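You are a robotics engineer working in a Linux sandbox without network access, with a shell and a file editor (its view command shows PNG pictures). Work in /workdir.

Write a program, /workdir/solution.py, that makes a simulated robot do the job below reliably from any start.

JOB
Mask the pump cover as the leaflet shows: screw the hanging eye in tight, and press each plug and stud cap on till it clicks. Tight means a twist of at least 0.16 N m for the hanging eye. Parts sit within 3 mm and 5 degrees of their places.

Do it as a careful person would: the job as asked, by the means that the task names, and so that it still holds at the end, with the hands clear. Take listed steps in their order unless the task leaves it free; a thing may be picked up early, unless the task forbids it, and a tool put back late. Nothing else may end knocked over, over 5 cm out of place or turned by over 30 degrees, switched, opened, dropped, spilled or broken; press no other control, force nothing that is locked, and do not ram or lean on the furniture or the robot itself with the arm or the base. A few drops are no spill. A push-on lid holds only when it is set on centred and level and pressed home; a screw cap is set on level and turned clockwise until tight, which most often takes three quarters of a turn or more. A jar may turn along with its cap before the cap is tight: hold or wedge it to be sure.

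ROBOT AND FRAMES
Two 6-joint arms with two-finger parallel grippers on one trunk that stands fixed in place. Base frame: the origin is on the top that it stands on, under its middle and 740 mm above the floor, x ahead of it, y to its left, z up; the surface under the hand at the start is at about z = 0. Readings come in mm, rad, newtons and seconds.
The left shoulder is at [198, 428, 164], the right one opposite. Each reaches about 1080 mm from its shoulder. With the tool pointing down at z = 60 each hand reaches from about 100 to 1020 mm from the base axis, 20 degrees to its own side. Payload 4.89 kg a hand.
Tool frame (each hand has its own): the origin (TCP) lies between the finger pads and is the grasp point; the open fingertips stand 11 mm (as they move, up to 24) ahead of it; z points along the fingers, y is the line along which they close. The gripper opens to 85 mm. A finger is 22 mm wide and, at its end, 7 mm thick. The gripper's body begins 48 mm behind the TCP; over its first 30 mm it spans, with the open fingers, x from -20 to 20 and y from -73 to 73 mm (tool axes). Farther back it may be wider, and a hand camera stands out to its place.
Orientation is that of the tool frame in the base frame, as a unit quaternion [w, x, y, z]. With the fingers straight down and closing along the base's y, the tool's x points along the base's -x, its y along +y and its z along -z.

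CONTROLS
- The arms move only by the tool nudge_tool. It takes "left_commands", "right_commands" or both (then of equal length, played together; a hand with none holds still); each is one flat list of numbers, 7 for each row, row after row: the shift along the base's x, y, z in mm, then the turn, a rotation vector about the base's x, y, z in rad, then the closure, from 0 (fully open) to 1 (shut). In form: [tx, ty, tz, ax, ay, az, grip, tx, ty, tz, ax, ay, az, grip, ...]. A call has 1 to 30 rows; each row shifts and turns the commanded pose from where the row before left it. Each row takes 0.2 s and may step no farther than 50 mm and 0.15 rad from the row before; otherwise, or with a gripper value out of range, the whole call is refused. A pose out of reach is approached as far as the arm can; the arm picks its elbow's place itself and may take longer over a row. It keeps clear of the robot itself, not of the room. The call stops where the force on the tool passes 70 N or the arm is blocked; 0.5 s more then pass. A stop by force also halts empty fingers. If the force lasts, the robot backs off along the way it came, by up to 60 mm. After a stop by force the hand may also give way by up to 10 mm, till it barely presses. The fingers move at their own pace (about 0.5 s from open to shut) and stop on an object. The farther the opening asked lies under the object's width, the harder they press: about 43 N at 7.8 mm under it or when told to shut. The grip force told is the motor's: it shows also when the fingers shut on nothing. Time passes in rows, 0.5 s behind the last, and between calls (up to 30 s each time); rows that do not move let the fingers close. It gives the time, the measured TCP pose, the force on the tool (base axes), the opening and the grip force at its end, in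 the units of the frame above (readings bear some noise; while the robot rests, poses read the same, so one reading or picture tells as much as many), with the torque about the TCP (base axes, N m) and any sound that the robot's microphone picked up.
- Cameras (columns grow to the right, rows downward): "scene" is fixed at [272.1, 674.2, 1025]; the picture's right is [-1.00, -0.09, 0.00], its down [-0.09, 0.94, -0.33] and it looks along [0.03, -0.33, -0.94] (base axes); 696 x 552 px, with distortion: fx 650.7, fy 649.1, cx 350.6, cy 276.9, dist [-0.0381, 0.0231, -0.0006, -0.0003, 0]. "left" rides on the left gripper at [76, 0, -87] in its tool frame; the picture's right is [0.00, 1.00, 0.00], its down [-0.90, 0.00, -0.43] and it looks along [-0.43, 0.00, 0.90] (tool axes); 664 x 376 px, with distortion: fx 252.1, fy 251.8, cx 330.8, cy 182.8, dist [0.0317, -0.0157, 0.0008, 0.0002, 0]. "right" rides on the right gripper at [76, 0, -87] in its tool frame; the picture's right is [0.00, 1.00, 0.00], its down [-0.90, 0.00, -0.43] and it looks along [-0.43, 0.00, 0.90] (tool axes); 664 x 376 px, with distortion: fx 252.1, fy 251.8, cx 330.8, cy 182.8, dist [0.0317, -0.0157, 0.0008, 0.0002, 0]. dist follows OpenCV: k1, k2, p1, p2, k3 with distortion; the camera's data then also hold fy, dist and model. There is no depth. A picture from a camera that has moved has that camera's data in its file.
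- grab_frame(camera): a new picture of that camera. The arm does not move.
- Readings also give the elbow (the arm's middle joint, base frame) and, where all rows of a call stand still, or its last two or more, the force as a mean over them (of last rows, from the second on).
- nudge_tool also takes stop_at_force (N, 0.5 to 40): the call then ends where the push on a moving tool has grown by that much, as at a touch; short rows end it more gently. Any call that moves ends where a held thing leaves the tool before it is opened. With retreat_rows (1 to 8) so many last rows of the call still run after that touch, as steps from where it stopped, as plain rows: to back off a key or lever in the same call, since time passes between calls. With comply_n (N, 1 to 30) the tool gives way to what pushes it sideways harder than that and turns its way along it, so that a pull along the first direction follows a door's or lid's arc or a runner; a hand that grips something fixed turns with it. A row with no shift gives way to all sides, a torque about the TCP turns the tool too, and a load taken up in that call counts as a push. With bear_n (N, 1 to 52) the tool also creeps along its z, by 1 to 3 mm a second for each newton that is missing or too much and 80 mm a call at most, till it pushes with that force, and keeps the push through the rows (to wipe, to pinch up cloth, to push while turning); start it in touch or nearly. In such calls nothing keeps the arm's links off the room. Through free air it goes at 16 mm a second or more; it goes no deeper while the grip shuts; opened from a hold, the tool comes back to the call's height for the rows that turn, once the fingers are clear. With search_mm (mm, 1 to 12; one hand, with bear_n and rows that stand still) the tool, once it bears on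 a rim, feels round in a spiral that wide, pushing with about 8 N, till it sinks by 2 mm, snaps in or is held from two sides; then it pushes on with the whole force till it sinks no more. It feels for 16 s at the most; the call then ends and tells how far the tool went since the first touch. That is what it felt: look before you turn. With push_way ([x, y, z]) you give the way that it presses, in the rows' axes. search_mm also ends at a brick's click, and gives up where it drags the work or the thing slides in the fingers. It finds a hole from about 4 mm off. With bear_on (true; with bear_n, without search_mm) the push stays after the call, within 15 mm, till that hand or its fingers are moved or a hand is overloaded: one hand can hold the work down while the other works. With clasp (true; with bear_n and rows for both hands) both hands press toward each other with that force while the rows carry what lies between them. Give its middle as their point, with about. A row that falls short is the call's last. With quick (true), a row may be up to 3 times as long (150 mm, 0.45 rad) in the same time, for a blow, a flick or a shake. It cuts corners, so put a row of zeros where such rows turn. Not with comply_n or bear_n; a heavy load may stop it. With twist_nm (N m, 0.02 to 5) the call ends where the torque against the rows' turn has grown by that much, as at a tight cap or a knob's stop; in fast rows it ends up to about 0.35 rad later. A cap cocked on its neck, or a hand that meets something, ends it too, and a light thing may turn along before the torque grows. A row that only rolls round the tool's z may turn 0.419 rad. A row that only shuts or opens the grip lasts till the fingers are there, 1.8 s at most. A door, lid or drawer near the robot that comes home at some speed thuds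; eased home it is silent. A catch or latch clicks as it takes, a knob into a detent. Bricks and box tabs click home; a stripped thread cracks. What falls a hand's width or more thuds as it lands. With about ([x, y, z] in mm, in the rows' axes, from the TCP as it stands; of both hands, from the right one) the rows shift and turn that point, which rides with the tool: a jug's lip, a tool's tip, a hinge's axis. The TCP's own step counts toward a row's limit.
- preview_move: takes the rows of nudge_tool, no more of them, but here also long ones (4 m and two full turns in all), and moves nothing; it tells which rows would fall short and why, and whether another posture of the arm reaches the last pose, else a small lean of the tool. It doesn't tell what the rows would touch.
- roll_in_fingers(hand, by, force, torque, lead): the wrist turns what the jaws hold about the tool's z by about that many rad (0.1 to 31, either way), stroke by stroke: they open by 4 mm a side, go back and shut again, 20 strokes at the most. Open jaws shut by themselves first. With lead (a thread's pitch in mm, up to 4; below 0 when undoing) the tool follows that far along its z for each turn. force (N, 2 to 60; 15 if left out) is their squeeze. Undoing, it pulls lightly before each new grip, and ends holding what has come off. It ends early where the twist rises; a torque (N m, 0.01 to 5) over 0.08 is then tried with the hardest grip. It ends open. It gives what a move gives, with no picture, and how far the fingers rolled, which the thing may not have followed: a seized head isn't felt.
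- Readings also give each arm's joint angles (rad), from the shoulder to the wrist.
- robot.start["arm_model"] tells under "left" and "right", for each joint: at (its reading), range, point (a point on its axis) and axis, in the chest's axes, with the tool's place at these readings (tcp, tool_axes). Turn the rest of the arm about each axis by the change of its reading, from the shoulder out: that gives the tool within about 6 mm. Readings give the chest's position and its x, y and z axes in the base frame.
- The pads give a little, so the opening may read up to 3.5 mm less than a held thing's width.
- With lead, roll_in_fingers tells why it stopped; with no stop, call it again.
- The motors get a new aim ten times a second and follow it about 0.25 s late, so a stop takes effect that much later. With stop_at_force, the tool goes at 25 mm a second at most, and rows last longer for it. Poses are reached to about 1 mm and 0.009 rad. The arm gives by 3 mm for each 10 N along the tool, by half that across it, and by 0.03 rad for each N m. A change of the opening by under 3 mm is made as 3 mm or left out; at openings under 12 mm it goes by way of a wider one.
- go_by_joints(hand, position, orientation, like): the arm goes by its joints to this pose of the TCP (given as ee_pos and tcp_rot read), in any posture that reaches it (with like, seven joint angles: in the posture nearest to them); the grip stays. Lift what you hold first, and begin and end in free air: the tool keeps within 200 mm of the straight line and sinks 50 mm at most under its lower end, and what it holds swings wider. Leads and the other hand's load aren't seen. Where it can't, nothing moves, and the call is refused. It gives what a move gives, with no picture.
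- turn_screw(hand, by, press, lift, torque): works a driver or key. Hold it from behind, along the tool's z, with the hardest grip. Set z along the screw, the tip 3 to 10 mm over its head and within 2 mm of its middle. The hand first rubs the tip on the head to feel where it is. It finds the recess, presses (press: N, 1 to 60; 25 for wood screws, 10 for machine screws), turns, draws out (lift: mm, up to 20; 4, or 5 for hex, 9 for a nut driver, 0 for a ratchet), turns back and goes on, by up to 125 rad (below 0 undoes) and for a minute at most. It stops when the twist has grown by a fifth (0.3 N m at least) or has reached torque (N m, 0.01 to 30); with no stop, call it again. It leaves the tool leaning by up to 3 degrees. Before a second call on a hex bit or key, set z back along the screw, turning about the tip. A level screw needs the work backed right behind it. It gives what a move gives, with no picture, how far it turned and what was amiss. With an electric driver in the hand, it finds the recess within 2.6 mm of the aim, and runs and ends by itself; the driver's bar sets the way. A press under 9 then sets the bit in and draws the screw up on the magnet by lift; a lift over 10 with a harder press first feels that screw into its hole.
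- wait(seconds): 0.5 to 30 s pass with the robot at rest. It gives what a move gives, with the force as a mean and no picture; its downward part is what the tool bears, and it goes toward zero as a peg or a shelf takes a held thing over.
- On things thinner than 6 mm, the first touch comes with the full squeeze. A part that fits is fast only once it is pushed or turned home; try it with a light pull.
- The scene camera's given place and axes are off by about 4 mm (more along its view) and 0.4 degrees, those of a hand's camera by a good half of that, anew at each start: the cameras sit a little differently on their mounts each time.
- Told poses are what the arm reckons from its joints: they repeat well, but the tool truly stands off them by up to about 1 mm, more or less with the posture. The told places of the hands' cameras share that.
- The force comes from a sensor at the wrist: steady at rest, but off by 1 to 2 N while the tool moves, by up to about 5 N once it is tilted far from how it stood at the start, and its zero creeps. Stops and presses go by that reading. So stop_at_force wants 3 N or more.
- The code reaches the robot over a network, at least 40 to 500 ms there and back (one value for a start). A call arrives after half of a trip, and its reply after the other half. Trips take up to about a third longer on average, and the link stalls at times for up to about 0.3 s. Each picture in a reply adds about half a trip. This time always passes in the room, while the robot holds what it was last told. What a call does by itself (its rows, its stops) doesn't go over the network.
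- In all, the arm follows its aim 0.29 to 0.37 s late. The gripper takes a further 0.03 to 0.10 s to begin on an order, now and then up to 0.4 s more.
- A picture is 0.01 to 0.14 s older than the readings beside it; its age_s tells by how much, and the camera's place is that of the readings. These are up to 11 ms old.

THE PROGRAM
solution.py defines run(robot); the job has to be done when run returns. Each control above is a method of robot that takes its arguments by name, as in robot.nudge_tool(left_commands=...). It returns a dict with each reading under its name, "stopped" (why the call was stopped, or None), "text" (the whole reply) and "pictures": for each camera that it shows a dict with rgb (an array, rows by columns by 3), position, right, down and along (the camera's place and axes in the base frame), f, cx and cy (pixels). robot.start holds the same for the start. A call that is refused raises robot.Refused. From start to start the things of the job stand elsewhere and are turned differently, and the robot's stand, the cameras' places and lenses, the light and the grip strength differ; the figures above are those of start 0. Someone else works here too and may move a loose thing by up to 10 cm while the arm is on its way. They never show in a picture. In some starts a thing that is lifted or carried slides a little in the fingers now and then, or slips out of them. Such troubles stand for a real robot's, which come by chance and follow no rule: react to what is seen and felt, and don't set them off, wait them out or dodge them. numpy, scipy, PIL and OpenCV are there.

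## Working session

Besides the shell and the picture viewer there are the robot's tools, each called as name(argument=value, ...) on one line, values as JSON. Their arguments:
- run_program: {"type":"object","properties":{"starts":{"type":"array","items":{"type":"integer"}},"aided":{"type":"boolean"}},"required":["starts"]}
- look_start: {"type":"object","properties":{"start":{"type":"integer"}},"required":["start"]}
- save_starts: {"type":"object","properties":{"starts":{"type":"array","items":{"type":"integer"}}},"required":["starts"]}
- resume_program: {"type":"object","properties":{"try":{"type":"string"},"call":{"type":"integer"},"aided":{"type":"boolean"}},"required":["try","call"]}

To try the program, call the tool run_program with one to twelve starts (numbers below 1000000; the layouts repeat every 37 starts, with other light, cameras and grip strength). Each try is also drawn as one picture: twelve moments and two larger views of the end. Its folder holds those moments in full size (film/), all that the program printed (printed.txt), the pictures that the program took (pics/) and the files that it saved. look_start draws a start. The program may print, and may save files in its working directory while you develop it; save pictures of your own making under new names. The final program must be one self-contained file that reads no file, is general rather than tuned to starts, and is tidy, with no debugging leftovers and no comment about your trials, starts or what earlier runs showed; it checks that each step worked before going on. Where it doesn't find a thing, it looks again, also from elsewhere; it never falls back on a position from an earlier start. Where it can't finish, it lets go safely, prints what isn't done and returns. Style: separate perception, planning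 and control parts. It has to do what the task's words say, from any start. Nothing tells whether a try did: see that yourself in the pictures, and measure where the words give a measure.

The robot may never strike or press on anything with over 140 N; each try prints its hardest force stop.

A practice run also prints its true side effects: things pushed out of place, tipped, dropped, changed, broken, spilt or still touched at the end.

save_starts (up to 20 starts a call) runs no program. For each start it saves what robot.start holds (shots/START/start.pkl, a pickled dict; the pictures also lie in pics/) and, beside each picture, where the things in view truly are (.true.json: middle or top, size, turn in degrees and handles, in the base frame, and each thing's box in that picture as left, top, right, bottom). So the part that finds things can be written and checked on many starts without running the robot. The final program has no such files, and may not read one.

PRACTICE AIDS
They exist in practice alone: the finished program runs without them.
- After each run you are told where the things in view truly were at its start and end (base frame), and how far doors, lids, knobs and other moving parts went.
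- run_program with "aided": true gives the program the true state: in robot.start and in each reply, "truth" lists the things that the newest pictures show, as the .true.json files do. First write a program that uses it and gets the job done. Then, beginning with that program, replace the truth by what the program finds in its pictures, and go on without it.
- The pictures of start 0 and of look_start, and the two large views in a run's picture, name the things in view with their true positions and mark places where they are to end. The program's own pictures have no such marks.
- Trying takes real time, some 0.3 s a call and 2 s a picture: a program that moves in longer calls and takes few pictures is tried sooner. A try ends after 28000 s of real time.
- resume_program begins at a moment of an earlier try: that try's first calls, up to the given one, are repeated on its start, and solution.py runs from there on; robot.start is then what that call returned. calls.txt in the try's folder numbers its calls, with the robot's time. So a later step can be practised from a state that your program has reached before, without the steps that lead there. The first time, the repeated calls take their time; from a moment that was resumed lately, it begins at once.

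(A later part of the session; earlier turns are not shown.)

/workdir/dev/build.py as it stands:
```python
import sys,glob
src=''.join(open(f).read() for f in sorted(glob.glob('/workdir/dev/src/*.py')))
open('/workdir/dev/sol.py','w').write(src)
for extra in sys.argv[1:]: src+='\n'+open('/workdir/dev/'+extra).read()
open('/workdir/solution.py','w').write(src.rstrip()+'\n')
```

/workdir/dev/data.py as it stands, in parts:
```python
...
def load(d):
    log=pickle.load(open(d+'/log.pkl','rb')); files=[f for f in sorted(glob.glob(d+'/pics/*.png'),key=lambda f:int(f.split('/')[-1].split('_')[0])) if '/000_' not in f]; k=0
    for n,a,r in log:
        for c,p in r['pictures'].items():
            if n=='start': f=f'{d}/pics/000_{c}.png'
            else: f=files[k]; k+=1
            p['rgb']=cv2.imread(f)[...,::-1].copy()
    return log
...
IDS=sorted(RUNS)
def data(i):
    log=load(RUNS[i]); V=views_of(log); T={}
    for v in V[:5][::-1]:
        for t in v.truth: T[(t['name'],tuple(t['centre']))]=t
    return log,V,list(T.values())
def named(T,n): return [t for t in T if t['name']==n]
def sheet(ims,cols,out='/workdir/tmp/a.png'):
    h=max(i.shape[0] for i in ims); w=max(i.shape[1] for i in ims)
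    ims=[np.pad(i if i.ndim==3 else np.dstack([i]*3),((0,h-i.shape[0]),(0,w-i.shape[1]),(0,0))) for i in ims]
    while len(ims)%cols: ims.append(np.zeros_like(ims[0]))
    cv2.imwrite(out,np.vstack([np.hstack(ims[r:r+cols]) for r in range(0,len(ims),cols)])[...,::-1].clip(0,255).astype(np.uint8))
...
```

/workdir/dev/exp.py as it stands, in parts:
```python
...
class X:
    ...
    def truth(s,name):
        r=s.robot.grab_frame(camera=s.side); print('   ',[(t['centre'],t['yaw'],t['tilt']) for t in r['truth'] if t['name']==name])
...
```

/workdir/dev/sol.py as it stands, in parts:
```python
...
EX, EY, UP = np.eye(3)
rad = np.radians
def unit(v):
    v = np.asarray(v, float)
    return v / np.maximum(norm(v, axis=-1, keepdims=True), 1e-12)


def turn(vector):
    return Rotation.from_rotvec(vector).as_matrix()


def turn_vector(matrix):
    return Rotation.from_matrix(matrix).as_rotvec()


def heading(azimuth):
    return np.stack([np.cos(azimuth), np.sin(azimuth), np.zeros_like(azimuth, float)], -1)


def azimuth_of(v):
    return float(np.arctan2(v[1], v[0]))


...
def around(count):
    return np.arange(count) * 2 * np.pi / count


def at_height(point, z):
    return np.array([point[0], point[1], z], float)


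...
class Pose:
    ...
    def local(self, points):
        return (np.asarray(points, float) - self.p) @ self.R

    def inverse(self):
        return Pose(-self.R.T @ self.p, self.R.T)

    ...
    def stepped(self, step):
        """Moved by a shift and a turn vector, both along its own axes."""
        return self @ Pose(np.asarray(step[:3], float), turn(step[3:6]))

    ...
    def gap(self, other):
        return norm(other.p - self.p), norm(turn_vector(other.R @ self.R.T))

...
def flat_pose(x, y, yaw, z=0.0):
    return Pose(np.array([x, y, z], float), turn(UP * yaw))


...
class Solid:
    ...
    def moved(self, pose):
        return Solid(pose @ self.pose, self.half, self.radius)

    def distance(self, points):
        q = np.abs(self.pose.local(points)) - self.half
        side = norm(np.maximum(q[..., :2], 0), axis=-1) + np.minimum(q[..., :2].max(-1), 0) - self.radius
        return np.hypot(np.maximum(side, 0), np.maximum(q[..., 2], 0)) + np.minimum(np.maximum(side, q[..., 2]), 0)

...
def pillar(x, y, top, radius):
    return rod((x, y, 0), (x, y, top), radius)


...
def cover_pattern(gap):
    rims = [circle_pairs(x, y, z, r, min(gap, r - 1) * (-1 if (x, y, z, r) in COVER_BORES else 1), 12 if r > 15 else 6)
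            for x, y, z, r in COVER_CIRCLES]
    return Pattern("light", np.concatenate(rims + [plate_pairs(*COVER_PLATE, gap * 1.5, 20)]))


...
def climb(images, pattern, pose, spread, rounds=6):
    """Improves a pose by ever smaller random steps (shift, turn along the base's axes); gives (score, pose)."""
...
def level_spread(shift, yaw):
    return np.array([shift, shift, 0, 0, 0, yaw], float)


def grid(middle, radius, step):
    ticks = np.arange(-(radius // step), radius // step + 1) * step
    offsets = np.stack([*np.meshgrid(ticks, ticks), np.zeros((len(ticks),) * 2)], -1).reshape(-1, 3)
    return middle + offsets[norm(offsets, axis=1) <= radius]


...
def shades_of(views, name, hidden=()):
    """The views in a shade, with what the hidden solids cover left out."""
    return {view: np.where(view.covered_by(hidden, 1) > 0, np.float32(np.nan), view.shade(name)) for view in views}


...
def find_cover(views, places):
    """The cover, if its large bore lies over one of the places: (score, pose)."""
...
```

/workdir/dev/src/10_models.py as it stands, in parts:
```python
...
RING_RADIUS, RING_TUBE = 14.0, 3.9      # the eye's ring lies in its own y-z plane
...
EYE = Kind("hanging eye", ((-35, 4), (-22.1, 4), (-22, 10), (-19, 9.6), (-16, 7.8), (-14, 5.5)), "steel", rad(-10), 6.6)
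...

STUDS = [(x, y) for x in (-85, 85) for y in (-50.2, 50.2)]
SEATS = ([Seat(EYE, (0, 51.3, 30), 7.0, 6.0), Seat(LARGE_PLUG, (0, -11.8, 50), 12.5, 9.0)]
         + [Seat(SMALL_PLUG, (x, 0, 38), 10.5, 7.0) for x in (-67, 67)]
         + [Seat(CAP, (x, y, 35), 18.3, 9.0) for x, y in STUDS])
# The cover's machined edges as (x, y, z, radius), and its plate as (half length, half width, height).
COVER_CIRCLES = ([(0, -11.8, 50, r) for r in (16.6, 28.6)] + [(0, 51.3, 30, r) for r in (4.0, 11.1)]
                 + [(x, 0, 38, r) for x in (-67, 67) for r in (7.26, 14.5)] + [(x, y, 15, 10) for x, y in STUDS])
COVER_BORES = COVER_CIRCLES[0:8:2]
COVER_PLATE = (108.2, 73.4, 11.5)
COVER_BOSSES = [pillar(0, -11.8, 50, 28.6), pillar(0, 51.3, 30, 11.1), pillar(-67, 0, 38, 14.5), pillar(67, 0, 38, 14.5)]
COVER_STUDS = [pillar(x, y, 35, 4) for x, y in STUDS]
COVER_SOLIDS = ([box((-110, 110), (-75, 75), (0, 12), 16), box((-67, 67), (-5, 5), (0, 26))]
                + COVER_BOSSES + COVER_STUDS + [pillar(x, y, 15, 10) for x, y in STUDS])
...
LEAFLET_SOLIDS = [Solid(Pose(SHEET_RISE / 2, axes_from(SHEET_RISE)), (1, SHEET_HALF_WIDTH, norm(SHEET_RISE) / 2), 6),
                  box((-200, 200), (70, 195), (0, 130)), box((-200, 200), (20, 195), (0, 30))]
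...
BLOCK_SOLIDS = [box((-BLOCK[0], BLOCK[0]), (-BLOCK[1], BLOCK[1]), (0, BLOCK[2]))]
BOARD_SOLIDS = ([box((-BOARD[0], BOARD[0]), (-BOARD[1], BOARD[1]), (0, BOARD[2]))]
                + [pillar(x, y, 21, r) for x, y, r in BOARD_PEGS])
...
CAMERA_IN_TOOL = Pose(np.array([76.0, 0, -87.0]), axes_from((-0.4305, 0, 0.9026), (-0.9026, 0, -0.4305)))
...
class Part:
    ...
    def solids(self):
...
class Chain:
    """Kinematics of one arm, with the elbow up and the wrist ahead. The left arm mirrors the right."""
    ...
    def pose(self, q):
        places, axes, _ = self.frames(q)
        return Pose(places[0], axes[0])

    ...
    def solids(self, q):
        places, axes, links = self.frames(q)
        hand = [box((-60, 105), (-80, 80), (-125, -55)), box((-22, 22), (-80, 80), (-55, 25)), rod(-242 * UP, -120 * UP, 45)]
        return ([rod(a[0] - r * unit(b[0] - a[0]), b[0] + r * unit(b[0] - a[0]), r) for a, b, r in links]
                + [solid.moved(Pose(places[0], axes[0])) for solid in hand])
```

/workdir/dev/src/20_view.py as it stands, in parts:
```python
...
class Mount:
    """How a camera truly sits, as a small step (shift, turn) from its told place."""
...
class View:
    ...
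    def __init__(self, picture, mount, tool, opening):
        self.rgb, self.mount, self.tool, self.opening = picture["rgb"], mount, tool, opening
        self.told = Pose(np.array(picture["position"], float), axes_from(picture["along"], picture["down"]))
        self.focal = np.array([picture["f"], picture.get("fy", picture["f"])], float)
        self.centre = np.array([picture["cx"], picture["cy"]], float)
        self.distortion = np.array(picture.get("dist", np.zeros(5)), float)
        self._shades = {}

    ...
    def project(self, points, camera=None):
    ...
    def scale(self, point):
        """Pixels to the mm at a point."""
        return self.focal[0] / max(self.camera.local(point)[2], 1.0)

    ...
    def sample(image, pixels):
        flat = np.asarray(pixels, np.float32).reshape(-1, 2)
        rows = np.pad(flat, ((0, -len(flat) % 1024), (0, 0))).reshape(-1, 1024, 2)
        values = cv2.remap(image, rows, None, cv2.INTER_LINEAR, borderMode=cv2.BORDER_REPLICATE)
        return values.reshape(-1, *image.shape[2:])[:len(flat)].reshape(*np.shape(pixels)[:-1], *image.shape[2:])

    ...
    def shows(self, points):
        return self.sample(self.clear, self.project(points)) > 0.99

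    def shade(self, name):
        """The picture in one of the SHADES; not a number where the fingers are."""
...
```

```bash
cd /workdir && cat > dev/src/24_fit.py <<'EOF'
# ======================================================================================
# Perception: fitting a thing's outline to the edges in the pictures
# ======================================================================================

def image_normals(view, pose, points, tangents, outward):
    """Unit normals, in the picture, of an outline given in the thing's frame."""
    pixels = view.project(pose(points))
    along, out = (view.project(pose(points + 0.2 * way)) - pixels for way in (tangents, outward))
    normals = unit(along[:, ::-1] * [1, -1])
    return normals * np.sign((normals * out).sum(1, keepdims=True))


def cover_outline(view, pose):
    """The cover's machined edges: points in its frame, and their normals in the picture."""
    spokes = [heading(around(int(14 + 1.5 * r))) for *_, r in COVER_CIRCLES]
    points = np.vstack([np.array(centre) + r * s for (*centre, r), s in zip(COVER_CIRCLES, spokes)])
    spokes = np.vstack(spokes)
    return points, image_normals(view, pose, points, np.cross(UP, spokes), spokes)


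def hull_outline(view, pose, profile):
    """The silhouette of a convex turned shape, with a point for each mm."""
    rims = np.vstack([h * UP + r * heading(around(48)) for h, r in profile])
    pixels = view.project(pose(rims))
    hull = cv2.convexHull(pixels.astype(np.float32), returnPoints=False)[:, 0]
    hull = np.append(hull, hull[0])
    edges = np.diff(pixels[hull], axis=0)
    run = np.r_[0, np.cumsum(norm(edges, axis=1) + 1e-6)]
    marks = np.arange(0.5, run[-1] / view.scale(pose.p)) * view.scale(pose.p)
    points = np.column_stack([np.interp(marks, run, coordinate) for coordinate in rims[hull].T])
    return points, unit(edges[np.searchsorted(run, marks) - 1][:, ::-1] * [1, -1])


def eye_outline(view, pose):
    """The silhouettes of ring, collar and stem, where they do not overlap."""
    camera = pose.local(view.camera.p)
    spokes = heading(around(72))[:, [2, 0, 1]]
    tangents = np.cross(EX, spokes)
    across = unit(np.cross(tangents, RING_RADIUS * spokes - camera))
    spokes, tangents, across = np.tile(spokes, (2, 1)), np.tile(tangents, (2, 1)), np.vstack([across, -across])
    ring = RING_RADIUS * spokes + RING_TUBE * across
    pieces = [(ring, image_normals(view, pose, ring, tangents, across)),
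              hull_outline(view, pose, EYE.profile[2:]), hull_outline(view, pose, EYE.profile[:2])]
    points, normals = map(np.vstack, zip(*pieces))
    x, y, z = np.moveaxis(points[:, None] + unit(camera - points)[:, None] * np.arange(-36, 37, 1.5)[:, None], -1, 0)
    in_ring = np.hypot(np.hypot(y, z) - RING_RADIUS, x) < RING_TUBE - 0.3
    in_shank = np.hypot(x, y) < np.interp(z, *np.transpose(EYE.profile), left=0, right=0) - 0.3
    free = ~(in_ring | in_shank & (z > 0.3 - EYE.foot)).any(1)
    return points[free], normals[free]


def in_sight(view, points, solids):
    """Which points are hidden neither by the fingers nor by the solids."""
    lines = points[:, None] + unit(view.camera.p - points)[:, None] * np.arange(2, 70, 3.0)[:, None]
    seen = view.shows(points)
    for solid in solids:
        if solid.distance(points).min() < 70:
            seen &= solid.distance(lines).min(1) > -0.5
    return seen


def trace(view, shade, pixels, normals, reach, signed):
    """How far along each normal the strongest edge lies, in pixels; not a number where there is none."""
    steps = np.arange(-reach - 2.5, reach + 2.51, 0.25)
    values = view.sample(view.shade(shade), pixels[:, None] + steps[:, None] * normals[:, None])
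    fall, steps = np.nan_to_num(values[:, :-4] - values[:, 4:]), steps[2:-2]
    best = ((fall if signed else np.abs(fall)) * (np.abs(steps) <= reach) / (1 + (steps / reach) ** 2 / 2)).argmax(1)
    peak = fall[np.arange(len(fall)), best][:, None]
    weights = np.maximum(fall * np.sign(peak) - 0.5 * np.abs(peak), 0) * (np.abs(steps - steps[best, None]) <= 2)
    offsets = weights @ steps / (weights.sum(1) + 1e-9)
    strong = (peak if signed else np.abs(peak))[:, 0] > 0.12
    return np.where(strong & (np.abs(offsets) <= reach), offsets, np.nan)


@dataclass
class Fit:
    pose: Pose
    support: float      # the share of the visible outline that lies on an edge
    seen: int           # how many points of the outline were visible


def fit_outline(views, outline, shade, pose, slack, reaches, hiders=(), frame=np.eye(3), mount=None):
    """Moves a pose till its outline lies on the edges within reach (mm).

    slack is how far it may shift and turn along the frame's axes. A mount that is given is adjusted too.
    """
    slack = np.r_[slack, Mount.SPREAD * (mount is not None)]
    free = np.flatnonzero(slack)
    state = np.r_[np.zeros(6), views[0].mount.step / Mount.SPREAD * (mount is not None)]

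    def posed(x):
        step = x * slack
        return Pose(pose.p + frame @ step[:3], turn(frame @ step[3:6]) @ pose.R)

    def misses(x):
        at = posed(x)
        return np.concatenate([((view.project(at(points), view.told.stepped(x[6:] * slack[6:]) if mount else None)
                                 - targets) * normals).sum(1) for view, points, normals, targets in marks])

    for reach in reaches:
        marks, seen, at = [], 0, posed(state)
        for view in views:
            points, normals = outline(view, at)
            pixels, visible = view.project(at(points)), in_sight(view, at(points), hiders(at) if callable(hiders) else hiders)
            offsets = trace(view, shade, pixels, normals, max(1.5, round(reach * view.scale(at.p))), shade.endswith("tint"))
            found = visible & np.isfinite(offsets)
            marks.append((view, points[found], normals[found], (pixels + offsets[:, None] * normals)[found]))
            seen += int(visible.sum())
        miss = misses(state)
        slopes = np.column_stack([(misses(state + 1e-4 * np.eye(12)[k]) - miss) / 1e-4 for k in free])
        change = np.zeros(len(free))
        for width in np.geomspace(max(reach, 0.6), max(reach / 4, 0.4), 5):
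            weighted = slopes.T / (1 + ((miss + slopes @ change) / width) ** 2)
            change = -np.linalg.solve(weighted @ slopes + np.eye(len(free)), weighted @ miss + state[free])
        state[free] += change
        if mount:
            mount.step = state[6:] * slack[6:]
    support = np.exp(-0.5 * (misses(state) / 0.6) ** 2).sum() / max(seen, 1)
    return Fit(posed(state), float(support), seen)


def fit_cover(views, pose, reaches, others=(), mount=None):
    def hiders(at):
        return [solid.moved(at) for solid in COVER_BOSSES + COVER_STUDS] + list(others)

    return fit_outline(views, cover_outline, "light", pose, [10, 10, 0.3, 0, 0, 0.1], reaches, hiders, mount=mount)


def fit_part(views, kind, pose, slack, reaches, hiders=(), frame=np.eye(3)):
    if kind is EYE:
        return fit_outline(views, eye_outline, kind.colour, pose, slack, reaches, hiders, frame)
    return fit_outline(views, lambda view, at: hull_outline(view, at, kind.profile), f"{kind.colour} tint",
                       pose, slack, reaches, hiders, frame)


EOF
cat > tmp/p2.py <<'EOF'
import sys,time; sys.path.insert(0,'/workdir/dev')
from data import *
def err(P,t,per=360,off=0):
    return np.r_[P.p[:2]-t['centre'][:2], P.p[2],(np.degrees(azimuth_of(P.R[:,0]))-t['yaw']-off+per/2)%per-per/2]
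C={}
for i in map(int,sys.argv[1:]) if sys.argv[1:] else IDS:
    log,V,T=data(i); m=1 if V[0].side=='left' else -1; U,W=unit([1,m,0]),unit([1,-m,0]); t0=time.time()
    s,P=find_cover(V[:5],np.array([u*U+v*W for u in range(100,700,4) for v in range(-200,200,4)]))
    mt=V[0].mount
    f=fit_cover(V[:5],P,(4,3))
    f=fit_cover(V[:9],f.pose,(7,6,5,4,3,2,1.5,1),mount=mt)
    C[i]=(f.pose,mt.step)
    single=[fit_cover([v],f.pose,(2,1.5,1)) for v in V[5:9]]
    print(i,f'{f.support:.2f}',f.seen,err(f.pose,named(T,'pump cover')[0],90),mt.step[:3],np.degrees(mt.step[3:]),np.array([g.pose.gap(f.pose)[0] for g in single]),np.array([g.support for g in single]),f'{time.time()-t0:.1f}s',flush=True)
pickle.dump({k:(p.p,p.R,s) for k,(p,s) in C.items()},open('/workdir/tmp/cal.pkl','wb'))
EOF
python3 dev/build.py; export OMP_NUM_THREADS=1; python3 tmp/p2.py
```

```text
0 0.62 3209 [ 0.76 -0.22 -0.82 -0.14] [-0.73 -0.46 -0.93] [ 0.08  0.1  -0.03] [0.67 0.87 0.89 0.87] [0.78 0.75 0.67 0.6 ] 0.8s
1 0.64 2891 [-0.09 -0.15 -1.    0.42] [-4.41 -2.67  0.89] [-0.58  0.14  0.17] [0.48 0.21 0.36 0.95] [0.8  0.67 0.67 0.63] 0.8s
2 0.39 3184 [ 5.07  0.09 -2.33 -0.06] [-1.46  0.04  0.73] [ 0.05 -0.11  0.09] [0.78 0.94 1.   0.26] [0.6  0.16 0.18 0.17] 0.8s
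3 0.51 3210 [ 0.57 -0.28 -0.74 -0.27] [-1.14 -1.65  1.25] [-0.28 -0.25 -0.02] [0.63 0.84 0.57 0.71] [0.61 0.62 0.49 0.47] 0.8s
4 0.57 3209 [ 0.42 -0.34  0.45  0.38] [-0.67  0.4   0.86] [-0.32  0.48  0.28] [0.28 0.39 1.06 0.33] [0.7  0.59 0.54 0.53] 0.8s
5 0.57 3179 [-0.2   0.97 -0.43  0.23] [-1.33 -3.11  0.23] [-0.29  0.07 -0.04] [0.68 1.28 0.98 1.42] [0.73 0.63 0.68 0.62] 0.8s
6 0.59 3213 [ 0.14  0.72 -0.62  0.4 ] [1.46 0.8  0.34] [-0.04 -0.13 -0.27] [0.72 1.4  0.68 0.87] [0.78 0.69 0.64 0.65] 0.8s
7 0.56 3186 [ 1.52  0.27 -0.83  0.07] [-1.27 -2.09  1.74] [-0.26  0.05 -0.14] [0.63 1.3  0.67 0.8 ] [0.74 0.58 0.69 0.61] 0.8s
8 0.62 3228 [ 1.44 -0.02 -0.04 -0.01] [-0.68  0.68  2.59] [-0.06  0.04  0.19] [0.77 2.56 0.97 0.76] [0.85 0.71 0.78 0.74] 0.8s
9 0.54 3210 [ 2.96  7.33 -2.17 -0.09] [3.01 1.29 1.03] [ 0.39 -0.31 -0.02] [0.43 0.13 0.15 0.36] [0.85 0.15 0.19 0.16] 0.8s
10 0.68 3241 [-0.08 -0.53 -0.79  0.02] [ 0.62 -0.   -0.76] [-0.47  0.04 -0.05] [0.63 1.19 0.93 1.08] [0.87 0.77 0.78 0.72] 0.8s
11 0.70 3240 [-0.57 -0.25 -0.06 -0.18] [-1.44 -4.02 -0.31] [-0.14 -0.02 -0.02] [0.34 1.05 0.64 0.66] [0.9  0.71 0.8  0.76] 0.8s
12 0.63 3230 [-1.35 -1.05 -0.12 -0.16] [-4.24 -2.64 -0.32] [-0.18  0.3   0.25] [0.67 0.19 1.46 1.22] [0.85 0.73 0.75 0.62] 0.8s
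13 0.63 3198 [ 0.99  0.27 -0.05 -0.01] [-0.67 -1.64  2.05] [0.04 0.08 0.16] [0.8  1.58 0.65 0.82] [0.79 0.65 0.77 0.7 ] 0.8s
14 0.62 3207 [-0.56  0.85  0.98 -0.43] [-0.92  1.7   2.09] [-0.    0.15 -0.01] [0.48 0.87 1.95 0.7 ] [0.8  0.71 0.67 0.65] 0.8s
15 0.58 3203 [0.16 0.05 0.32 0.07] [-1.52 -3.06  0.91] [-0.23  0.09 -0.02] [0.58 1.23 0.9  0.52] [0.71 0.69 0.62 0.55] 0.8s
16 0.69 3208 [ 0.13 -0.41 -0.09 -0.23] [-1.85 -3.3   2.1 ] [-0.34  0.04 -0.17] [0.83 1.34 0.9  0.81] [0.85 0.84 0.8  0.72] 0.8s
17 0.56 3241 [ 0.09  0.34  0.63 -0.35] [-0.14 -1.62  4.25] [-0.06 -0.01  0.15] [0.96 1.55 1.81 2.34] [0.79 0.67 0.59 0.73] 0.8s
18 0.50 3205 [ 0.28 -1.15  0.49 -0.13] [-0.05 -2.54  1.93] [-0.2   0.19 -0.02] [0.74 2.27 0.46 1.43] [0.61 0.58 0.53 0.53] 0.8s
19 0.60 3214 [ 0.19 -0.63 -1.38 -0.24] [-0.93 -1.5  -3.52] [-0.45  0.13 -0.31] [0.69 0.82 0.56 0.89] [0.77 0.68 0.66 0.64] 0.8s
20 0.60 3164 [ 1.44 -0.93 -5.21  0.27] [-1.71 -4.15  0.03] [-0.31  0.04 -0.16] [0.49 0.37 3.04 1.25] [0.89 0.8  0.69 0.2 ] 0.8s
21 0.54 2943 [ 0.45  0.19  0.78 -0.52] [-1.21 -1.74  2.22] [-0.15 -0.03 -0.04] [0.67 1.26 1.66 1.46] [0.75 0.53 0.59 0.66] 0.8s
22 0.56 3164 [-0.24 -0.08  1.31  0.11] [ 0.47 -0.26  5.84] [-0.09 -0.21 -0.06] [0.55 1.81 1.13 1.19] [0.73 0.66 0.67 0.61] 0.8s
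23 0.61 2207 [-3.06  1.75 -3.8  -0.04] [-0.57 -6.84 -0.26] [-0.04  0.17  0.07] [0.79] [0.78] 0.6s
24 0.57 3245 [-0.01 -0.52 -0.62  0.02] [-3.9  -4.52 -0.76] [-0.22  0.13  0.07] [0.59 1.67 0.69 0.52] [0.73 0.62 0.65 0.62] 0.8s
25 0.67 3033 [-0.41 -0.36 -1.33 -0.23] [-3.94 -0.87 -2.93] [-0.48  0.24  0.25] [0.33 0.38 0.42 0.66] [0.85 0.75 0.7  0.64] 0.8s
26 0.57 3206 [-0.02 -0.29  1.66 -0.05] [-0.62  0.65  5.24] [-0.06  0.03 -0.11] [0.66 1.89 1.57 1.41] [0.85 0.65 0.57 0.66] 0.8s
27 0.53 3231 [ 0.46 -0.11 -0.25  0.13] [ 1.02 -0.45  0.9 ] [-0.18 -0.15 -0.31] [0.5  1.07 0.74 0.87] [0.66 0.57 0.56 0.52] 0.8s
28 0.54 3203 [ 0.13 -0.2  -0.79  0.43] [-1.75 -1.59 -1.09] [-0.26  0.06  0.03] [0.63 0.55 0.5  0.95] [0.7  0.54 0.57 0.53] 0.8s
29 0.64 3234 [-0.15  0.13  0.34  0.01] [ 0.66 -0.8   2.68] [-0.33 -0.05 -0.14] [0.76 1.49 1.06 1.15] [0.83 0.72 0.78 0.75] 0.8s
30 0.57 3237 [ 0.17 -0.62  0.27  0.36] [ 0.55 -0.63  1.52] [-0.2   0.26  0.03] [0.37 1.34 0.57 0.45] [0.71 0.57 0.58 0.54] 0.8s
32 0.65 3239 [ 0.29  0.23  0.01 -0.31] [-2.77 -1.14  0.95] [-0.55  0.13 -0.1 ] [0.56 0.61 0.8  1.28] [0.76 0.74 0.75 0.64] 0.8s
33 0.63 3222 [ 0.29  0.36 -0.72 -0.01] [ 0.13 -3.68 -2.19] [-0.15  0.08 -0.18] [0.73 1.04 0.67 0.83] [0.78 0.69 0.76 0.65] 0.8s
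34 0.66 3221 [-0.34  0.82 -0.31  0.08] [-1.09 -1.    2.67] [-0.3   0.1  -0.17] [0.69 0.65 1.41 1.  ] [0.86 0.79 0.74 0.73] 0.9s
35 0.64 3159 [ 0.07 -0.18 -0.3   0.03] [ 0.44 -0.75 -0.5 ] [-0.37  0.17 -0.32] [0.57 1.01 1.11 1.03] [0.83 0.65 0.78 0.71] 0.8s
36 0.59 3269 [ 0.25 -0.34  0.1   0.06] [-1.63 -1.9   1.43] [-0.36  0.05  0.01] [0.7  1.34 1.14 1.26] [0.75 0.69 0.67 0.67] 0.8s
```

```bash
cd /workdir && cat > tmp/p3.py <<'EOF'
import sys,time; sys.path.insert(0,'/workdir/dev')
from data import *
for i in (2,9,17,22):
    log,V,T=data(i); ages=[r['pictures'][a['camera']]['age_s'] for n,a,r in log if n=='grab_frame']
    print(i)
    for v,a in list(zip(V,ages))[:10]:
        d=v.tool.inverse()@v.told
        print('  ',d.p,np.degrees(turn_vector(CAMERA_IN_TOOL.R.T@d.R)),a)
print(V[0].focal,V[0].centre,V[0].distortion)
EOF
python3 tmp/p3.py
```

```text
2
   [ 74.55   1.19 -86.09] [-0.12  0.08  0.03] 0.034
   [ 74.04   1.16 -86.31] [ 0.17 -0.14  0.06] 0.018
   [ 74.11   1.89 -86.54] [ 0.02 -0.13  0.05] 0.022
   [ 74.2    1.73 -86.37] [-0.06 -0.17 -0.07] 0.046
   [ 74.26   1.95 -86.67] [ 0.04 -0.19  0.19] 0.016
   [ 74.59   0.9  -86.41] [-0.03  0.19  0.21] 0.033
   [ 74.21   1.6  -85.91] [0.05 0.01 0.1 ] 0.025
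   [ 74.18   0.93 -86.53] [ 0.08 -0.09  0.06] 0.014
   [ 74.39   1.81 -86.24] [-0.   -0.15  0.02] 0.04
   [ 74.57   1.1  -86.56] [-0.08  0.11  0.13] 0.023
9
   [ 74.48   1.2  -86.47] [ 0.05  0.05 -0.01] 0.05
   [ 74.09   1.65 -86.35] [ 0.13 -0.1  -0.  ] 0.022
   [ 74.33   1.31 -86.43] [0.06 0.06 0.08] 0.051
   [ 74.46   1.69 -86.31] [ 0.02 -0.09  0.02] 0.037
   [ 74.15   1.37 -86.48] [ 0.09 -0.06  0.01] 0.053
   [ 74.35   1.07 -86.46] [0.06 0.19 0.14] 0.036
   [ 73.93   1.21 -86.41] [ 0.14 -0.02  0.04] 0.043
   [ 74.65   0.98 -86.44] [-0.18  0.05  0.01] 0.023
   [ 74.7    0.93 -86.36] [-0.13 -0.09  0.07] 0.046
   [ 74.2   1.5 -86.4] [-0.07 -0.17  0.02] 0.027
17
   [ 75.76   0.51 -86.91] [-0.04  0.03  0.04] 0.025
   [ 76.02   0.09 -86.96] [-0.02  0.19 -0.02] 0.023
   [ 75.87  -0.02 -86.89] [-0.04  0.13 -0.02] 0.055
   [ 75.5    0.03 -87.17] [0.1  0.14 0.07] 0.053
   [ 75.54   0.31 -87.13] [ 0.04  0.1  -0.07] 0.042
   [ 75.89   0.35 -87.1 ] [-0.06  0.02  0.02] 0.03
   [ 75.57   0.08 -87.15] [ 0.01 -0.04 -0.03] 0.038
   [ 75.49   0.13 -86.96] [0.11 0.02 0.05] 0.03
   [ 75.64   0.33 -87.24] [-0.   -0.06 -0.06] 0.054
   [ 75.65  -0.02 -87.2 ] [ 0.14 -0.1  -0.03] 0.032
22
   [ 75.53   0.1  -87.38] [ 0.11 -0.02  0.06] 0.034
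   [ 75.82   0.04 -87.17] [0.1  0.08 0.03] 0.042
   [ 75.38  -0.11 -87.27] [0.02 0.13 0.03] 0.033
   [ 75.64   0.18 -87.2 ] [0.01 0.05 0.09] 0.024
   [ 75.8   -0.05 -86.98] [ 0.07 -0.04  0.  ] 0.022
   [ 75.86  -0.   -86.54] [ 0.06 -0.01  0.09] 0.041
   [ 75.9    0.43 -87.03] [-0.01  0.02  0.03] 0.048
   [ 75.38   0.11 -86.98] [0.12 0.04 0.04] 0.04
   [ 75.56   0.1  -86.91] [-0.    0.03  0.02] 0.023
   [ 75.6   -0.08 -86.85] [ 0.11 -0.14 -0.03] 0.023
[252.1 251.8] [330.8 182.8] [ 0.03 -0.02  0.    0.    0.  ]
```

```bash
cd /workdir && cat > tmp/p4.py <<'EOF'
# global bundle: shared model + intrinsics, per start mount + cover pose
import sys,time; sys.path.insert(0,'/workdir/dev')
from data import *
import scipy.sparse as sp
CI=np.array(COVER_CIRCLES,float); idx=np.concatenate([[k]*int(14+1.5*c[3]) for k,c in enumerate(CI)]); SP=np.vstack([heading(around(int(14+1.5*c[3]))) for c in CI])
obs=[]; ids=[i for i in IDS if i!=23]; P0=[]
for n,i in enumerate(ids):
    log,V,T=data(i); t=named(T,'pump cover')[0]; m=1 if V[0].side=='left' else -1; U,W=unit([1,m,0]),unit([1,-m,0])
    s,P=find_cover(V[:5],grid(at_height(t['centre'],0),40,4)); P0.append(P)
    for k,v in enumerate(V[:9]):
        im=shades_of([v],'light'); Q=climb(im,cover_pattern(4),P,level_spread(4,.01),4)[1]
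        f=fit_outline([v],cover_outline,'light',Q,[10,10,5,.02,.02,.1],(4,3,2,1.5,1),lambda at:[s.moved(at) for s in COVER_BOSSES+COVER_STUDS])
        pts,nr=cover_outline(v,f.pose); px=v.project(f.pose(pts)); vis=in_sight(v,f.pose(pts),[s.moved(f.pose) for s in COVER_BOSSES+COVER_STUDS])
        off=trace(v,'light',px,nr,1.5,False); ok=vis&np.isfinite(off); v.rgb=None; v._shades={}
        obs.append((n,k,v,ok,nr[ok],(px+off[:,None]*nr)[ok],f.support))
pickle.dump((ids,P0,obs),open('tmp/bundle.pkl','wb'))
print(np.array([o[-1] for o in obs]).reshape(-1,9))
EOF
cat > tmp/p5.py <<'EOF'
import sys,time; sys.path.insert(0,'/workdir/dev')
from data import *
ids,P0,obs=pickle.load(open('tmp/bundle.pkl','rb'))
CI=np.array(COVER_CIRCLES,float); idx=np.concatenate([[k]*int(14+1.5*c[3]) for k,c in enumerate(CI)]); SP=np.vstack([heading(around(int(14+1.5*c[3]))) for c in CI])
NG=48+5; g=np.zeros(NG); L=np.zeros((len(ids),10))
def res(o,g,l):
    n,k,v,ok,nr,tg,_=o; c=CI+g[:48].reshape(12,4); X=(c[idx,:3]+c[idx,3:]*SP)[ok]
    P=Pose(P0[n].p+l[:3],turn(UP*l[3]/100)@P0[n].R); u=v.project(P(X),v.told.stepped(np.r_[l[4:7],rad(l[7:])]))
    d=(u-v.centre); u=v.centre+g[48:50]+d*(1+g[50:52]/100+g[52]/100*((d/v.focal)**2).sum(1,keepdims=True))
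    return ((u-tg)*nr).sum(1)
gp=np.r_[np.full(48,1.0),eval(sys.argv[1])]; lp=np.r_[30,30,.5,10,2.5,2.5,2.5,.25,.25,.25]
for it in range(5):
    N=NG+L.size; H=np.diag(1/np.r_[gp,np.tile(lp,len(ids))]**2); b=H@np.r_[g,L.ravel()]; R=[]
    for o in obs:
        n=o[0]; r=res(o,g,L[n]); R.append(r)
        J=np.column_stack([(res(o,g+1e-3*e,L[n])-r)/1e-3 for e in np.eye(NG)]+[(res(o,g,L[n]+1e-3*e)-r)/1e-3 for e in np.eye(10)])
        w=1/(1+(r/[5,2,1,.5,.5][it])**2); ii=np.r_[np.arange(NG),NG+10*n+np.arange(10)]; H[np.ix_(ii,ii)]+=J.T*w@J; b[ii]+=J.T*w@r
    d=-np.linalg.solve(H,b); g+=d[:NG]; L+=d[NG:].reshape(-1,10); print(it,np.median(abs(np.concatenate(R))))
print(np.c_[CI,g[:48].reshape(12,4)]); print(g[48:]); 
for side in('left','right'):
    k=[n for n in range(len(ids)) if obs[9*n][2].side==side]; print(side,L[k,2:].mean(0),L[k,2:].std(0))
print('per view median',np.array([np.median(abs(r)) for r in R]).reshape(-1,9).mean(0))
D=[]
for o,r in zip(obs,R):
    n=o[0]; J=np.column_stack([(res(o,g,L[n]+1e-3*e)-res(o,g,L[n]))/1e-3 for e in np.eye(10)[[0,1,3]]]); r=res(o,g,L[n]); w=1/(1+(r/.5)**2)
    D.append(-np.linalg.solve(J.T*w@J+1e-6*np.eye(3),J.T*w@r))
D=np.array(D).reshape(-1,9,3); print('per-view shift rms',np.sqrt((D[...,:2]**2).sum(-1).mean(0)),'yaw',np.degrees(D[...,2].std(0)/100))
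EOF
export OMP_NUM_THREADS=1; python3 tmp/p4.py | tail -12; python3 tmp/p5.py "[1,1,1,1,1]"
```

```text
 [0.71 0.72 0.74 0.73 0.67 0.75 0.69 0.67 0.65]
 [0.75 0.82 0.83 0.84 0.76 0.88 0.76 0.78 0.66]
 [0.66 0.77 0.86 0.81 0.76 0.87 0.72 0.6  0.7 ]
 [0.57 0.64 0.7  0.65 0.58 0.68 0.6  0.59 0.58]
 [0.58 0.68 0.71 0.66 0.65 0.72 0.56 0.6  0.57]
 [0.79 0.84 0.88 0.86 0.81 0.86 0.75 0.82 0.79]
 [0.68 0.71 0.74 0.69 0.67 0.71 0.62 0.62 0.57]
 [0.76 0.78 0.81 0.83 0.78 0.79 0.75 0.79 0.71]
 [0.76 0.79 0.84 0.79 0.75 0.82 0.74 0.79 0.71]
 [0.81 0.86 0.85 0.85 0.78 0.88 0.81 0.81 0.8 ]
 [0.8  0.83 0.85 0.81 0.82 0.85 0.72 0.82 0.78]
 [0.68 0.76 0.78 0.78 0.76 0.79 0.74 0.72 0.72]]
0 1.0236043257329612
1 0.2295410432544453
2 0.22794363469871176
3 0.22639427400234863
4 0.22330546171838747
[[  0.   -11.8   50.    16.6   -0.    -0.27   0.05  -0.21]
 [  0.   -11.8   50.    28.6    0.01  -0.2   -0.14   0.87]
 [  0.    51.3   30.     4.    -0.01   0.61   0.17  -0.71]
 [  0.    51.3   30.    11.1   -0.02   0.55  -0.41   0.44]
 [-67.     0.    38.     7.26  -1.01  -0.1    0.15  -0.47]
 [-67.     0.    38.    14.5   -0.89  -0.1   -0.28   0.52]
 [ 67.     0.    38.     7.26   1.    -0.05   0.12  -0.48]
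 [ 67.     0.    38.    14.5    0.9   -0.06  -0.27   0.52]
 [-85.   -50.2   15.    10.    -0.95  -0.88  -0.01   0.18]
 [-85.    50.2   15.    10.    -0.95   0.67  -0.04   0.11]
 [ 85.   -50.2   15.    10.     0.97  -0.83  -0.06   0.18]
 [ 85.    50.2   15.    10.     0.96   0.65  -0.1    0.15]]
[-0.39 -0.15  0.02  0.04  0.1 ]
left [-0.02  0.06 -1.87 -1.57 -1.86 -0.06  0.01 -0.01] [0.24 0.42 1.44 1.44 2.38 0.15 0.13 0.14]
right [ 0.03  0.17 -0.21  0.36  0.99 -0.06  0.   -0.05] [0.4  0.45 0.73 0.86 2.68 0.13 0.17 0.2 ]
per view median [0.24 0.2  0.19 0.21 0.24 0.23 0.29 0.3  0.3 ]
per-view shift rms [0.19 0.14 0.17 0.19 0.21 0.08 0.11 0.17 0.14] yaw [0.03 0.02 0.02 0.02 0.03 0.02 0.03 0.03 0.02]
```

```bash
cd /workdir && python3 - <<'EOF'
s=open('/workdir/dev/src/10_models.py').read()
s=s.replace('for x in (-85, 85) for y in (-50.2, 50.2)','for x in (-86, 86) for y in (-51, 51)').replace('51.3','52').replace('-11.8','-12').replace('(-67, 67)','(-68, 68)').replace('pillar(-67,','pillar(-68,').replace('pillar(67,','pillar(68,')
s=s.replace('(16.6, 28.6)','(16.4, 29.4)').replace('(4.0, 11.1)','(3.3, 11.5)').replace('(7.26, 14.5)','(6.8, 15.0)').replace('(x, y, 15, 10) for x, y in STUDS])\nCOVER_BORES','(x, y, 15, 10.1) for x, y in STUDS])\nCOVER_BORES')
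s=s.replace('COVER_PLATE = (108.2, 73.4, 11.5)','COVER_PLATE = (109.5, 74.5, 11.5)').replace('50, 28.6)','50, 29)').replace('30, 11.1)','30, 11)')
open('/workdir/dev/src/10_models.py','w').write(s)
s=open('/workdir/dev/src/20_view.py').read()
s=s.replace('''picture["cy"]], float)''','''picture["cy"]], float) - 0.5''')
open('/workdir/dev/src/20_view.py','w').write(s)
s=open('/workdir/dev/src/24_fit.py').read()
s=s.replace('''frame=np.eye(3), mount=None):
    """Moves a pose till its outline lies on the edges within reach (mm).

    slack is how far it may shift and turn along the frame's axes. A mount that is given is adjusted too.
    """''','''frame=np.eye(3), mount=None, starts=None):
    """Moves a pose till its outline lies on the edges within reach (mm).

    slack is how far it may shift and turn along the frame's axes. A mount that is given is adjusted too;
    starts then tell where the thing seems to be in each view.
    """''')
s=s.replace('''        marks, seen, at = [], 0, posed(state)
        for view in views:
''','''        marks, seen = [], 0
        for view, at in zip(views, starts or [posed(state)] * len(views)):
''')
s=s.replace('''        miss = misses(state)
        slopes''','''        miss = misses(state)
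        slopes''')
s=s.replace('np.geomspace(max(reach, 0.6), max(reach / 4, 0.4), 5)','np.geomspace(20 if starts else reach, max(reach / 4, 0.4), 6)')
s=s.replace('''        state[free] += change
''','''        state[free] += change
        starts = None
''')
a=s.index('def fit_cover'); b=s.index('def fit_part')
s=s[:a]+'''def fit_cover(views, pose, reaches, others=(), **calibration):
    def hiders(at):
        return [solid.moved(at) for solid in COVER_BOSSES + COVER_STUDS] + list(others)

    return fit_outline(views, cover_outline, "light", pose, [10, 10, 0.05, 0, 0, 0.1], reaches, hiders, **calibration)


def calibrate(views, pose):
    """Finds the cover and the true mount of the camera together, from views that differ well."""
    starts = []
    for view in views:
        rough = climb(shades_of([view], "light"), cover_pattern(4), pose, np.array([4, 4, 2, 0, 0, 0.01]), 4)[1]
        starts.append(fit_outline([view], cover_outline, "light", rough, [10, 10, 5, 0.02, 0.02, 0.1], (4, 3, 2)).pose)
    return fit_cover(views, at_bench(pose), (2, 2, 1.5, 1, 1), mount=views[0].mount, starts=starts)


def at_bench(pose):
    return Pose(at_height(pose.p, 0), pose.R)


'''+s[b:]
open('/workdir/dev/src/24_fit.py','w').write(s)
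s=open('/workdir/tmp/p2.py').read()
s=s.replace('''    f=fit_cover(V[:5],P,(4,3))
    f=fit_cover(V[:9],f.pose,(7,6,5,4,3,2,1.5,1),mount=mt)''','    f=calibrate(V[:9],P)')
open('/workdir/tmp/p2.py','w').write(s)
EOF
sed -n '/^STUDS/,/^# The leaflet/p' dev/src/10_models.py; python3 dev/build.py; export OMP_NUM_THREADS=1; python3 tmp/p2.py | cut -c1-150
```

```text
STUDS = [(x, y) for x in (-86, 86) for y in (-51, 51)]
SEATS = ([Seat(EYE, (0, 52, 30), 7.0, 6.0), Seat(LARGE_PLUG, (0, -12, 50), 12.5, 9.0)]
         + [Seat(SMALL_PLUG, (x, 0, 38), 10.5, 7.0) for x in (-68, 68)]
         + [Seat(CAP, (x, y, 35), 18.3, 9.0) for x, y in STUDS])

# The cover's machined edges as (x, y, z, radius), and its plate as (half length, half width, height).
COVER_CIRCLES = ([(0, -12, 50, r) for r in (16.4, 29.4)] + [(0, 52, 30, r) for r in (3.3, 11.5)]
                 + [(x, 0, 38, r) for x in (-68, 68) for r in (6.8, 15.0)] + [(x, y, 15, 10.1) for x, y in STUDS])
COVER_BORES = COVER_CIRCLES[0:8:2]
COVER_PLATE = (109.5, 74.5, 11.5)
COVER_BOSSES = [pillar(0, -12, 50, 29), pillar(0, 52, 30, 11), pillar(-68, 0, 38, 14.5), pillar(68, 0, 38, 14.5)]
COVER_STUDS = [pillar(x, y, 35, 4) for x, y in STUDS]
COVER_SOLIDS = ([box((-110, 110), (-75, 75), (0, 12), 16), box((-68, 68), (-5, 5), (0, 26))]
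                + COVER_BOSSES + COVER_STUDS + [pillar(x, y, 15, 10) for x, y in STUDS])

# The leaflet's sheet leans back toward its own +y; its origin is the middle of its foot.
0 0.88 3232 [ 0.54  0.1  -0.03 -0.12] [-0.98  0.13 -2.81] [ 0.32  0.07 -0.04] [0.02 0.09 0.1  0.14] [0.87 0.86 0.88 0.82] 0.9s
1 0.83 2906 [ 0.06  0.39 -0.04  0.41] [-3.93 -1.46 -1.75] [-0.18  0.06  0.2 ] [0.2  0.26 0.07 0.4 ] [0.85 0.78 0.83 0.68] 0.9s
2 0.75 3203 [ 0.11  0.2  -0.08 -0.02] [-3.87 -3.55 -2.83] [ 0.18 -0.26  0.1 ] [0.08 0.24 0.22 0.24] [0.89 0.77 0.82 0.74] 0.9s
3 0.74 3239 [ 0.3   0.1  -0.05 -0.24] [-1.58 -0.72 -0.73] [ 0.02 -0.24 -0.02] [0.07 0.16 0.14 0.41] [0.87 0.79 0.7  0.71] 0.9s
4 0.74 3232 [ 0.19 -0.52  0.07  0.36] [-0.97  0.76 -0.2 ] [-0.14  0.44  0.27] [0.09 0.54 0.47 0.93] [0.84 0.74 0.78 0.76] 0.9s
5 0.84 3197 [-0.17  0.94 -0.02  0.22] [-1.23 -2.6  -1.39] [-0.09 -0.01 -0.02] [0.07 0.15 0.19 0.13] [0.93 0.8  0.82 0.84] 0.9s
6 0.87 3239 [-0.09  0.41 -0.04  0.41] [ 1.    1.39 -1.53] [ 0.18 -0.16 -0.27] [0.06 0.1  0.14 0.19] [0.92 0.85 0.86 0.83] 0.9s
7 0.81 3216 [ 1.09  0.69 -0.01  0.11] [-1.54 -1.86 -0.5 ] [-0.05  0.04 -0.16] [0.13 0.15 0.13 0.28] [0.92 0.76 0.82 0.82] 0.9s
8 0.85 3251 [ 0.98 -0.14 -0.06 -0.07] [-0.87  1.05  1.03] [ 0.16 -0.01  0.19] [0.14 0.19 0.28 0.23] [0.87 0.66 0.86 0.85] 0.9s
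9 0.86 3239 [ 0.42  0.42 -0.03 -0.09] [-4.89  1.27 -2.94] [-0.03 -0.25  0.01] [0.05 0.25 0.13 0.37] [0.78 0.79 0.85 0.73] 0.9s
10 0.88 3263 [-0.39 -0.71 -0.05 -0.04] [ 0.22  1.03 -2.74] [-0.15  0.   -0.05] [0.16 0.23 0.16 0.15] [0.82 0.82 0.83 0.83] 0.9s
11 0.84 3269 [-0.72  0.08  0.04 -0.15] [-1.03 -4.07 -1.74] [-0.05 -0.16 -0.07] [0.2  0.3  0.09 0.17] [0.73 0.72 0.84 0.77] 0.9s
12 0.80 3255 [-1.38 -0.84  0.02 -0.13] [-4.56 -2.11 -1.55] [0.04 0.29 0.25] [0.13 0.31 0.64 0.24] [0.84 0.62 0.78 0.76] 0.9s
13 0.85 3225 [ 0.73  0.48 -0.03 -0.01] [-1.29 -1.19  0.86] [0.25 0.09 0.15] [0.05 0.18 0.11 0.14] [0.84 0.75 0.83 0.84] 0.9s
14 0.78 3226 [-0.74  0.86  0.06 -0.42] [-1.08  1.39  1.98] [0.02 0.1  0.01] [0.29 0.09 0.7  0.55] [0.76 0.77 0.81 0.79] 0.9s
15 0.83 3229 [-0.05  0.33  0.03  0.06] [-1.51 -2.58 -0.11] [-0.02  0.02 -0.01] [0.09 0.13 0.08 0.24] [0.89 0.87 0.86 0.79] 0.9s
16 0.89 3234 [-0.08 -0.15 -0.04 -0.19] [-1.91 -2.69  0.92] [-0.09 -0.01 -0.17] [0.12 0.1  0.23 0.24] [0.82 0.85 0.9  0.83] 0.9s
17 0.80 3267 [ 0.12  0.33 -0.07 -0.41] [-0.53 -1.2   3.77] [ 0.13 -0.06  0.22] [0.16 0.25 0.59 0.43] [0.83 0.79 0.63 0.8 ] 0.9s
18 0.76 3231 [ 0.16 -0.81 -0.01 -0.09] [ 0.04 -2.03  1.22] [ 0.02  0.12 -0.04] [0.06 0.55 0.24 0.57] [0.91 0.76 0.76 0.75] 0.9s
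19 0.86 3241 [-0.18 -0.38 -0.07 -0.25] [-1.03 -0.17 -6.  ] [-0.1   0.07 -0.28] [0.16 0.16 0.26 0.25] [0.91 0.87 0.87 0.86] 0.9s
20 0.84 3192 [0.26 0.33 0.02 0.24] [-1.6  -3.31 -7.12] [ 0.23 -0.04 -0.15] [0.24 0.31 0.7  0.42] [0.84 0.83 0.72 0.82] 0.9s
21 0.81 2962 [ 0.51  0.2  -0.01 -0.44] [-1.41 -0.99  1.76] [ 0.12 -0.08 -0.1 ] [0.14 0.1  0.4  0.12] [0.87 0.75 0.74 0.83] 0.8s
22 0.85 3185 [-0.52 -0.19  0.04  0.05] [ 0.26 -0.28  5.61] [ 0.09 -0.28  0.  ] [0.15 0.09 0.14 0.07] [0.88 0.79 0.87 0.85] 0.8s
23 0.88 2225 [-1.48 -0.9  -0.   -0.05] [-2.55 -3.   -5.5 ] [0.19 0.21 0.06] [0.03] [0.88] 0.6s
24 0.84 3268 [-0.03 -0.05 -0.    0.04] [-3.6  -4.23 -2.81] [-0.07  0.02  0.06] [0.09 0.13 0.12 0.04] [0.87 0.79 0.86 0.83] 0.8s
25 0.86 3037 [-0.34  0.28  0.01 -0.19] [-3.43  0.56 -6.08] [-0.04  0.17  0.28] [0.27 0.1  0.07 0.33] [0.88 0.88 0.86 0.69] 0.8s
26 0.81 3236 [-0.13 -0.32  0.02 -0.18] [-0.61  1.1   5.72] [ 0.16 -0.07 -0.03] [0.17 0.14 0.52 0.04] [0.85 0.77 0.63 0.77] 0.8s
27 0.78 3253 [ 0.18 -0.26 -0.05  0.09] [ 0.48  0.13 -0.81] [ 0.04 -0.16 -0.3 ] [0.07 0.33 0.28 0.17] [0.9  0.81 0.8  0.79] 0.8s
28 0.79 3222 [-0.18  0.06 -0.04  0.42] [-1.77 -0.59 -3.29] [ 0.04 -0.01  0.06] [0.06 0.16 0.02 0.2 ] [0.89 0.75 0.8  0.8 ] 0.8s
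29 0.89 3255 [-0.43  0.05 -0.01 -0.03] [ 0.4  -0.65  1.66] [-0.16 -0.1  -0.12] [0.07 0.2  0.15 0.1 ] [0.84 0.84 0.85 0.84] 0.8s
30 0.81 3261 [ 0.02 -0.19  0.02  0.37] [ 0.61 -0.12  0.35] [0.02 0.2  0.03] [0.06 0.21 0.11 0.27] [0.88 0.81 0.82 0.77] 0.8s
32 0.89 3264 [ 0.12  0.53  0.02 -0.27] [-2.62 -0.61 -0.31] [-0.32  0.06 -0.1 ] [0.05 0.07 0.19 0.04] [0.86 0.87 0.84 0.85] 0.8s
33 0.86 3248 [-0.02  0.62  0.    0.04] [ 0.16 -2.7  -4.  ] [ 0.16  0.   -0.18] [0.09 0.15 0.19 0.16] [0.85 0.84 0.85 0.84] 0.8s
34 0.86 3239 [-0.55  0.68 -0.05  0.05] [-1.32 -0.26  1.08] [-0.05  0.04 -0.17] [0.12 0.56 0.37 0.22] [0.85 0.84 0.83 0.82] 0.7s
35 0.86 3178 [-0.15 -0.39  0.    0.04] [ 0.49 -0.16 -2.  ] [-0.13  0.05 -0.34] [0.13 0.25 0.36 0.11] [0.81 0.83 0.85 0.82] 0.8s
36 0.86 3295 [ 0.14 -0.33  0.    0.1 ] [-1.54 -1.41  0.35] [-0.15 -0.04 -0.01] [0.03 0.09 0.11 0.07] [0.91 0.76 0.81 0.86] 0.8s
```

```bash
cd /workdir
cat >> dev/data.py <<'EOF'
CAL=pickle.load(open('/workdir/tmp/cal.pkl','rb'))
def scene(i):
    """calibrated views, truth and truth-based big things"""
    log,V,T=data(i); V[0].mount.step=CAL[i][2]; S=type('S',(),{})(); S.log=log; S.m=m=1 if V[0].side=='left' else -1; S.U,S.W=unit([1,m,0]),unit([1,-m,0])
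    fp=lambda t,d=0:flat_pose(*t['centre'][:2],rad(t['yaw']+d))
    S.cover=Pose(*CAL[i][:2]); t=named(T,'leaflet')[0]; lf=fp(t) if fp(t).R[:,1]@S.W>0 else fp(t,180); S.leaflet=lf@Pose(np.array([0,-96.,0]))
    S.block=fp(named(T,'plug block')[0]); S.board=fp(named(T,'peg board')[0]); S.chain=Chain(V[0].side,log[0][2])
    mv=lambda L,P:[s.moved(P) for s in L]
    S.cs,S.ls,S.hs=mv(COVER_SOLIDS,S.cover),mv(LEAFLET_SOLIDS,S.leaflet),mv(BLOCK_SOLIDS,S.block)+mv(BOARD_SOLIDS,S.board)
    return V,T,S
EOF
cat > tmp/p6.py <<'EOF'
import sys,time; sys.path.insert(0,'/workdir/dev')
from data import *
ims=[]
for i in (4,12,22,26):
    V,T,S=scene(i); e=np.array(named(T,'hanging eye')[0]['centre'],float); v=min(V[:5],key=lambda v:norm(v.camera.p-e))
    f=np.nan_to_num(v.shade('steel'),nan=0); k=cv2.getStructuringElement(cv2.MORPH_ELLIPSE,(15,15))
    th=cv2.morphologyEx(f,cv2.MORPH_TOPHAT,k); b=np.nanmedian(v.shade('steel'))
    ims+=[v.rgb,(f-b)*30+90,th*80]
sheet(ims,3)
EOF
python3 tmp/p6.py
```

```text
(no output)
```

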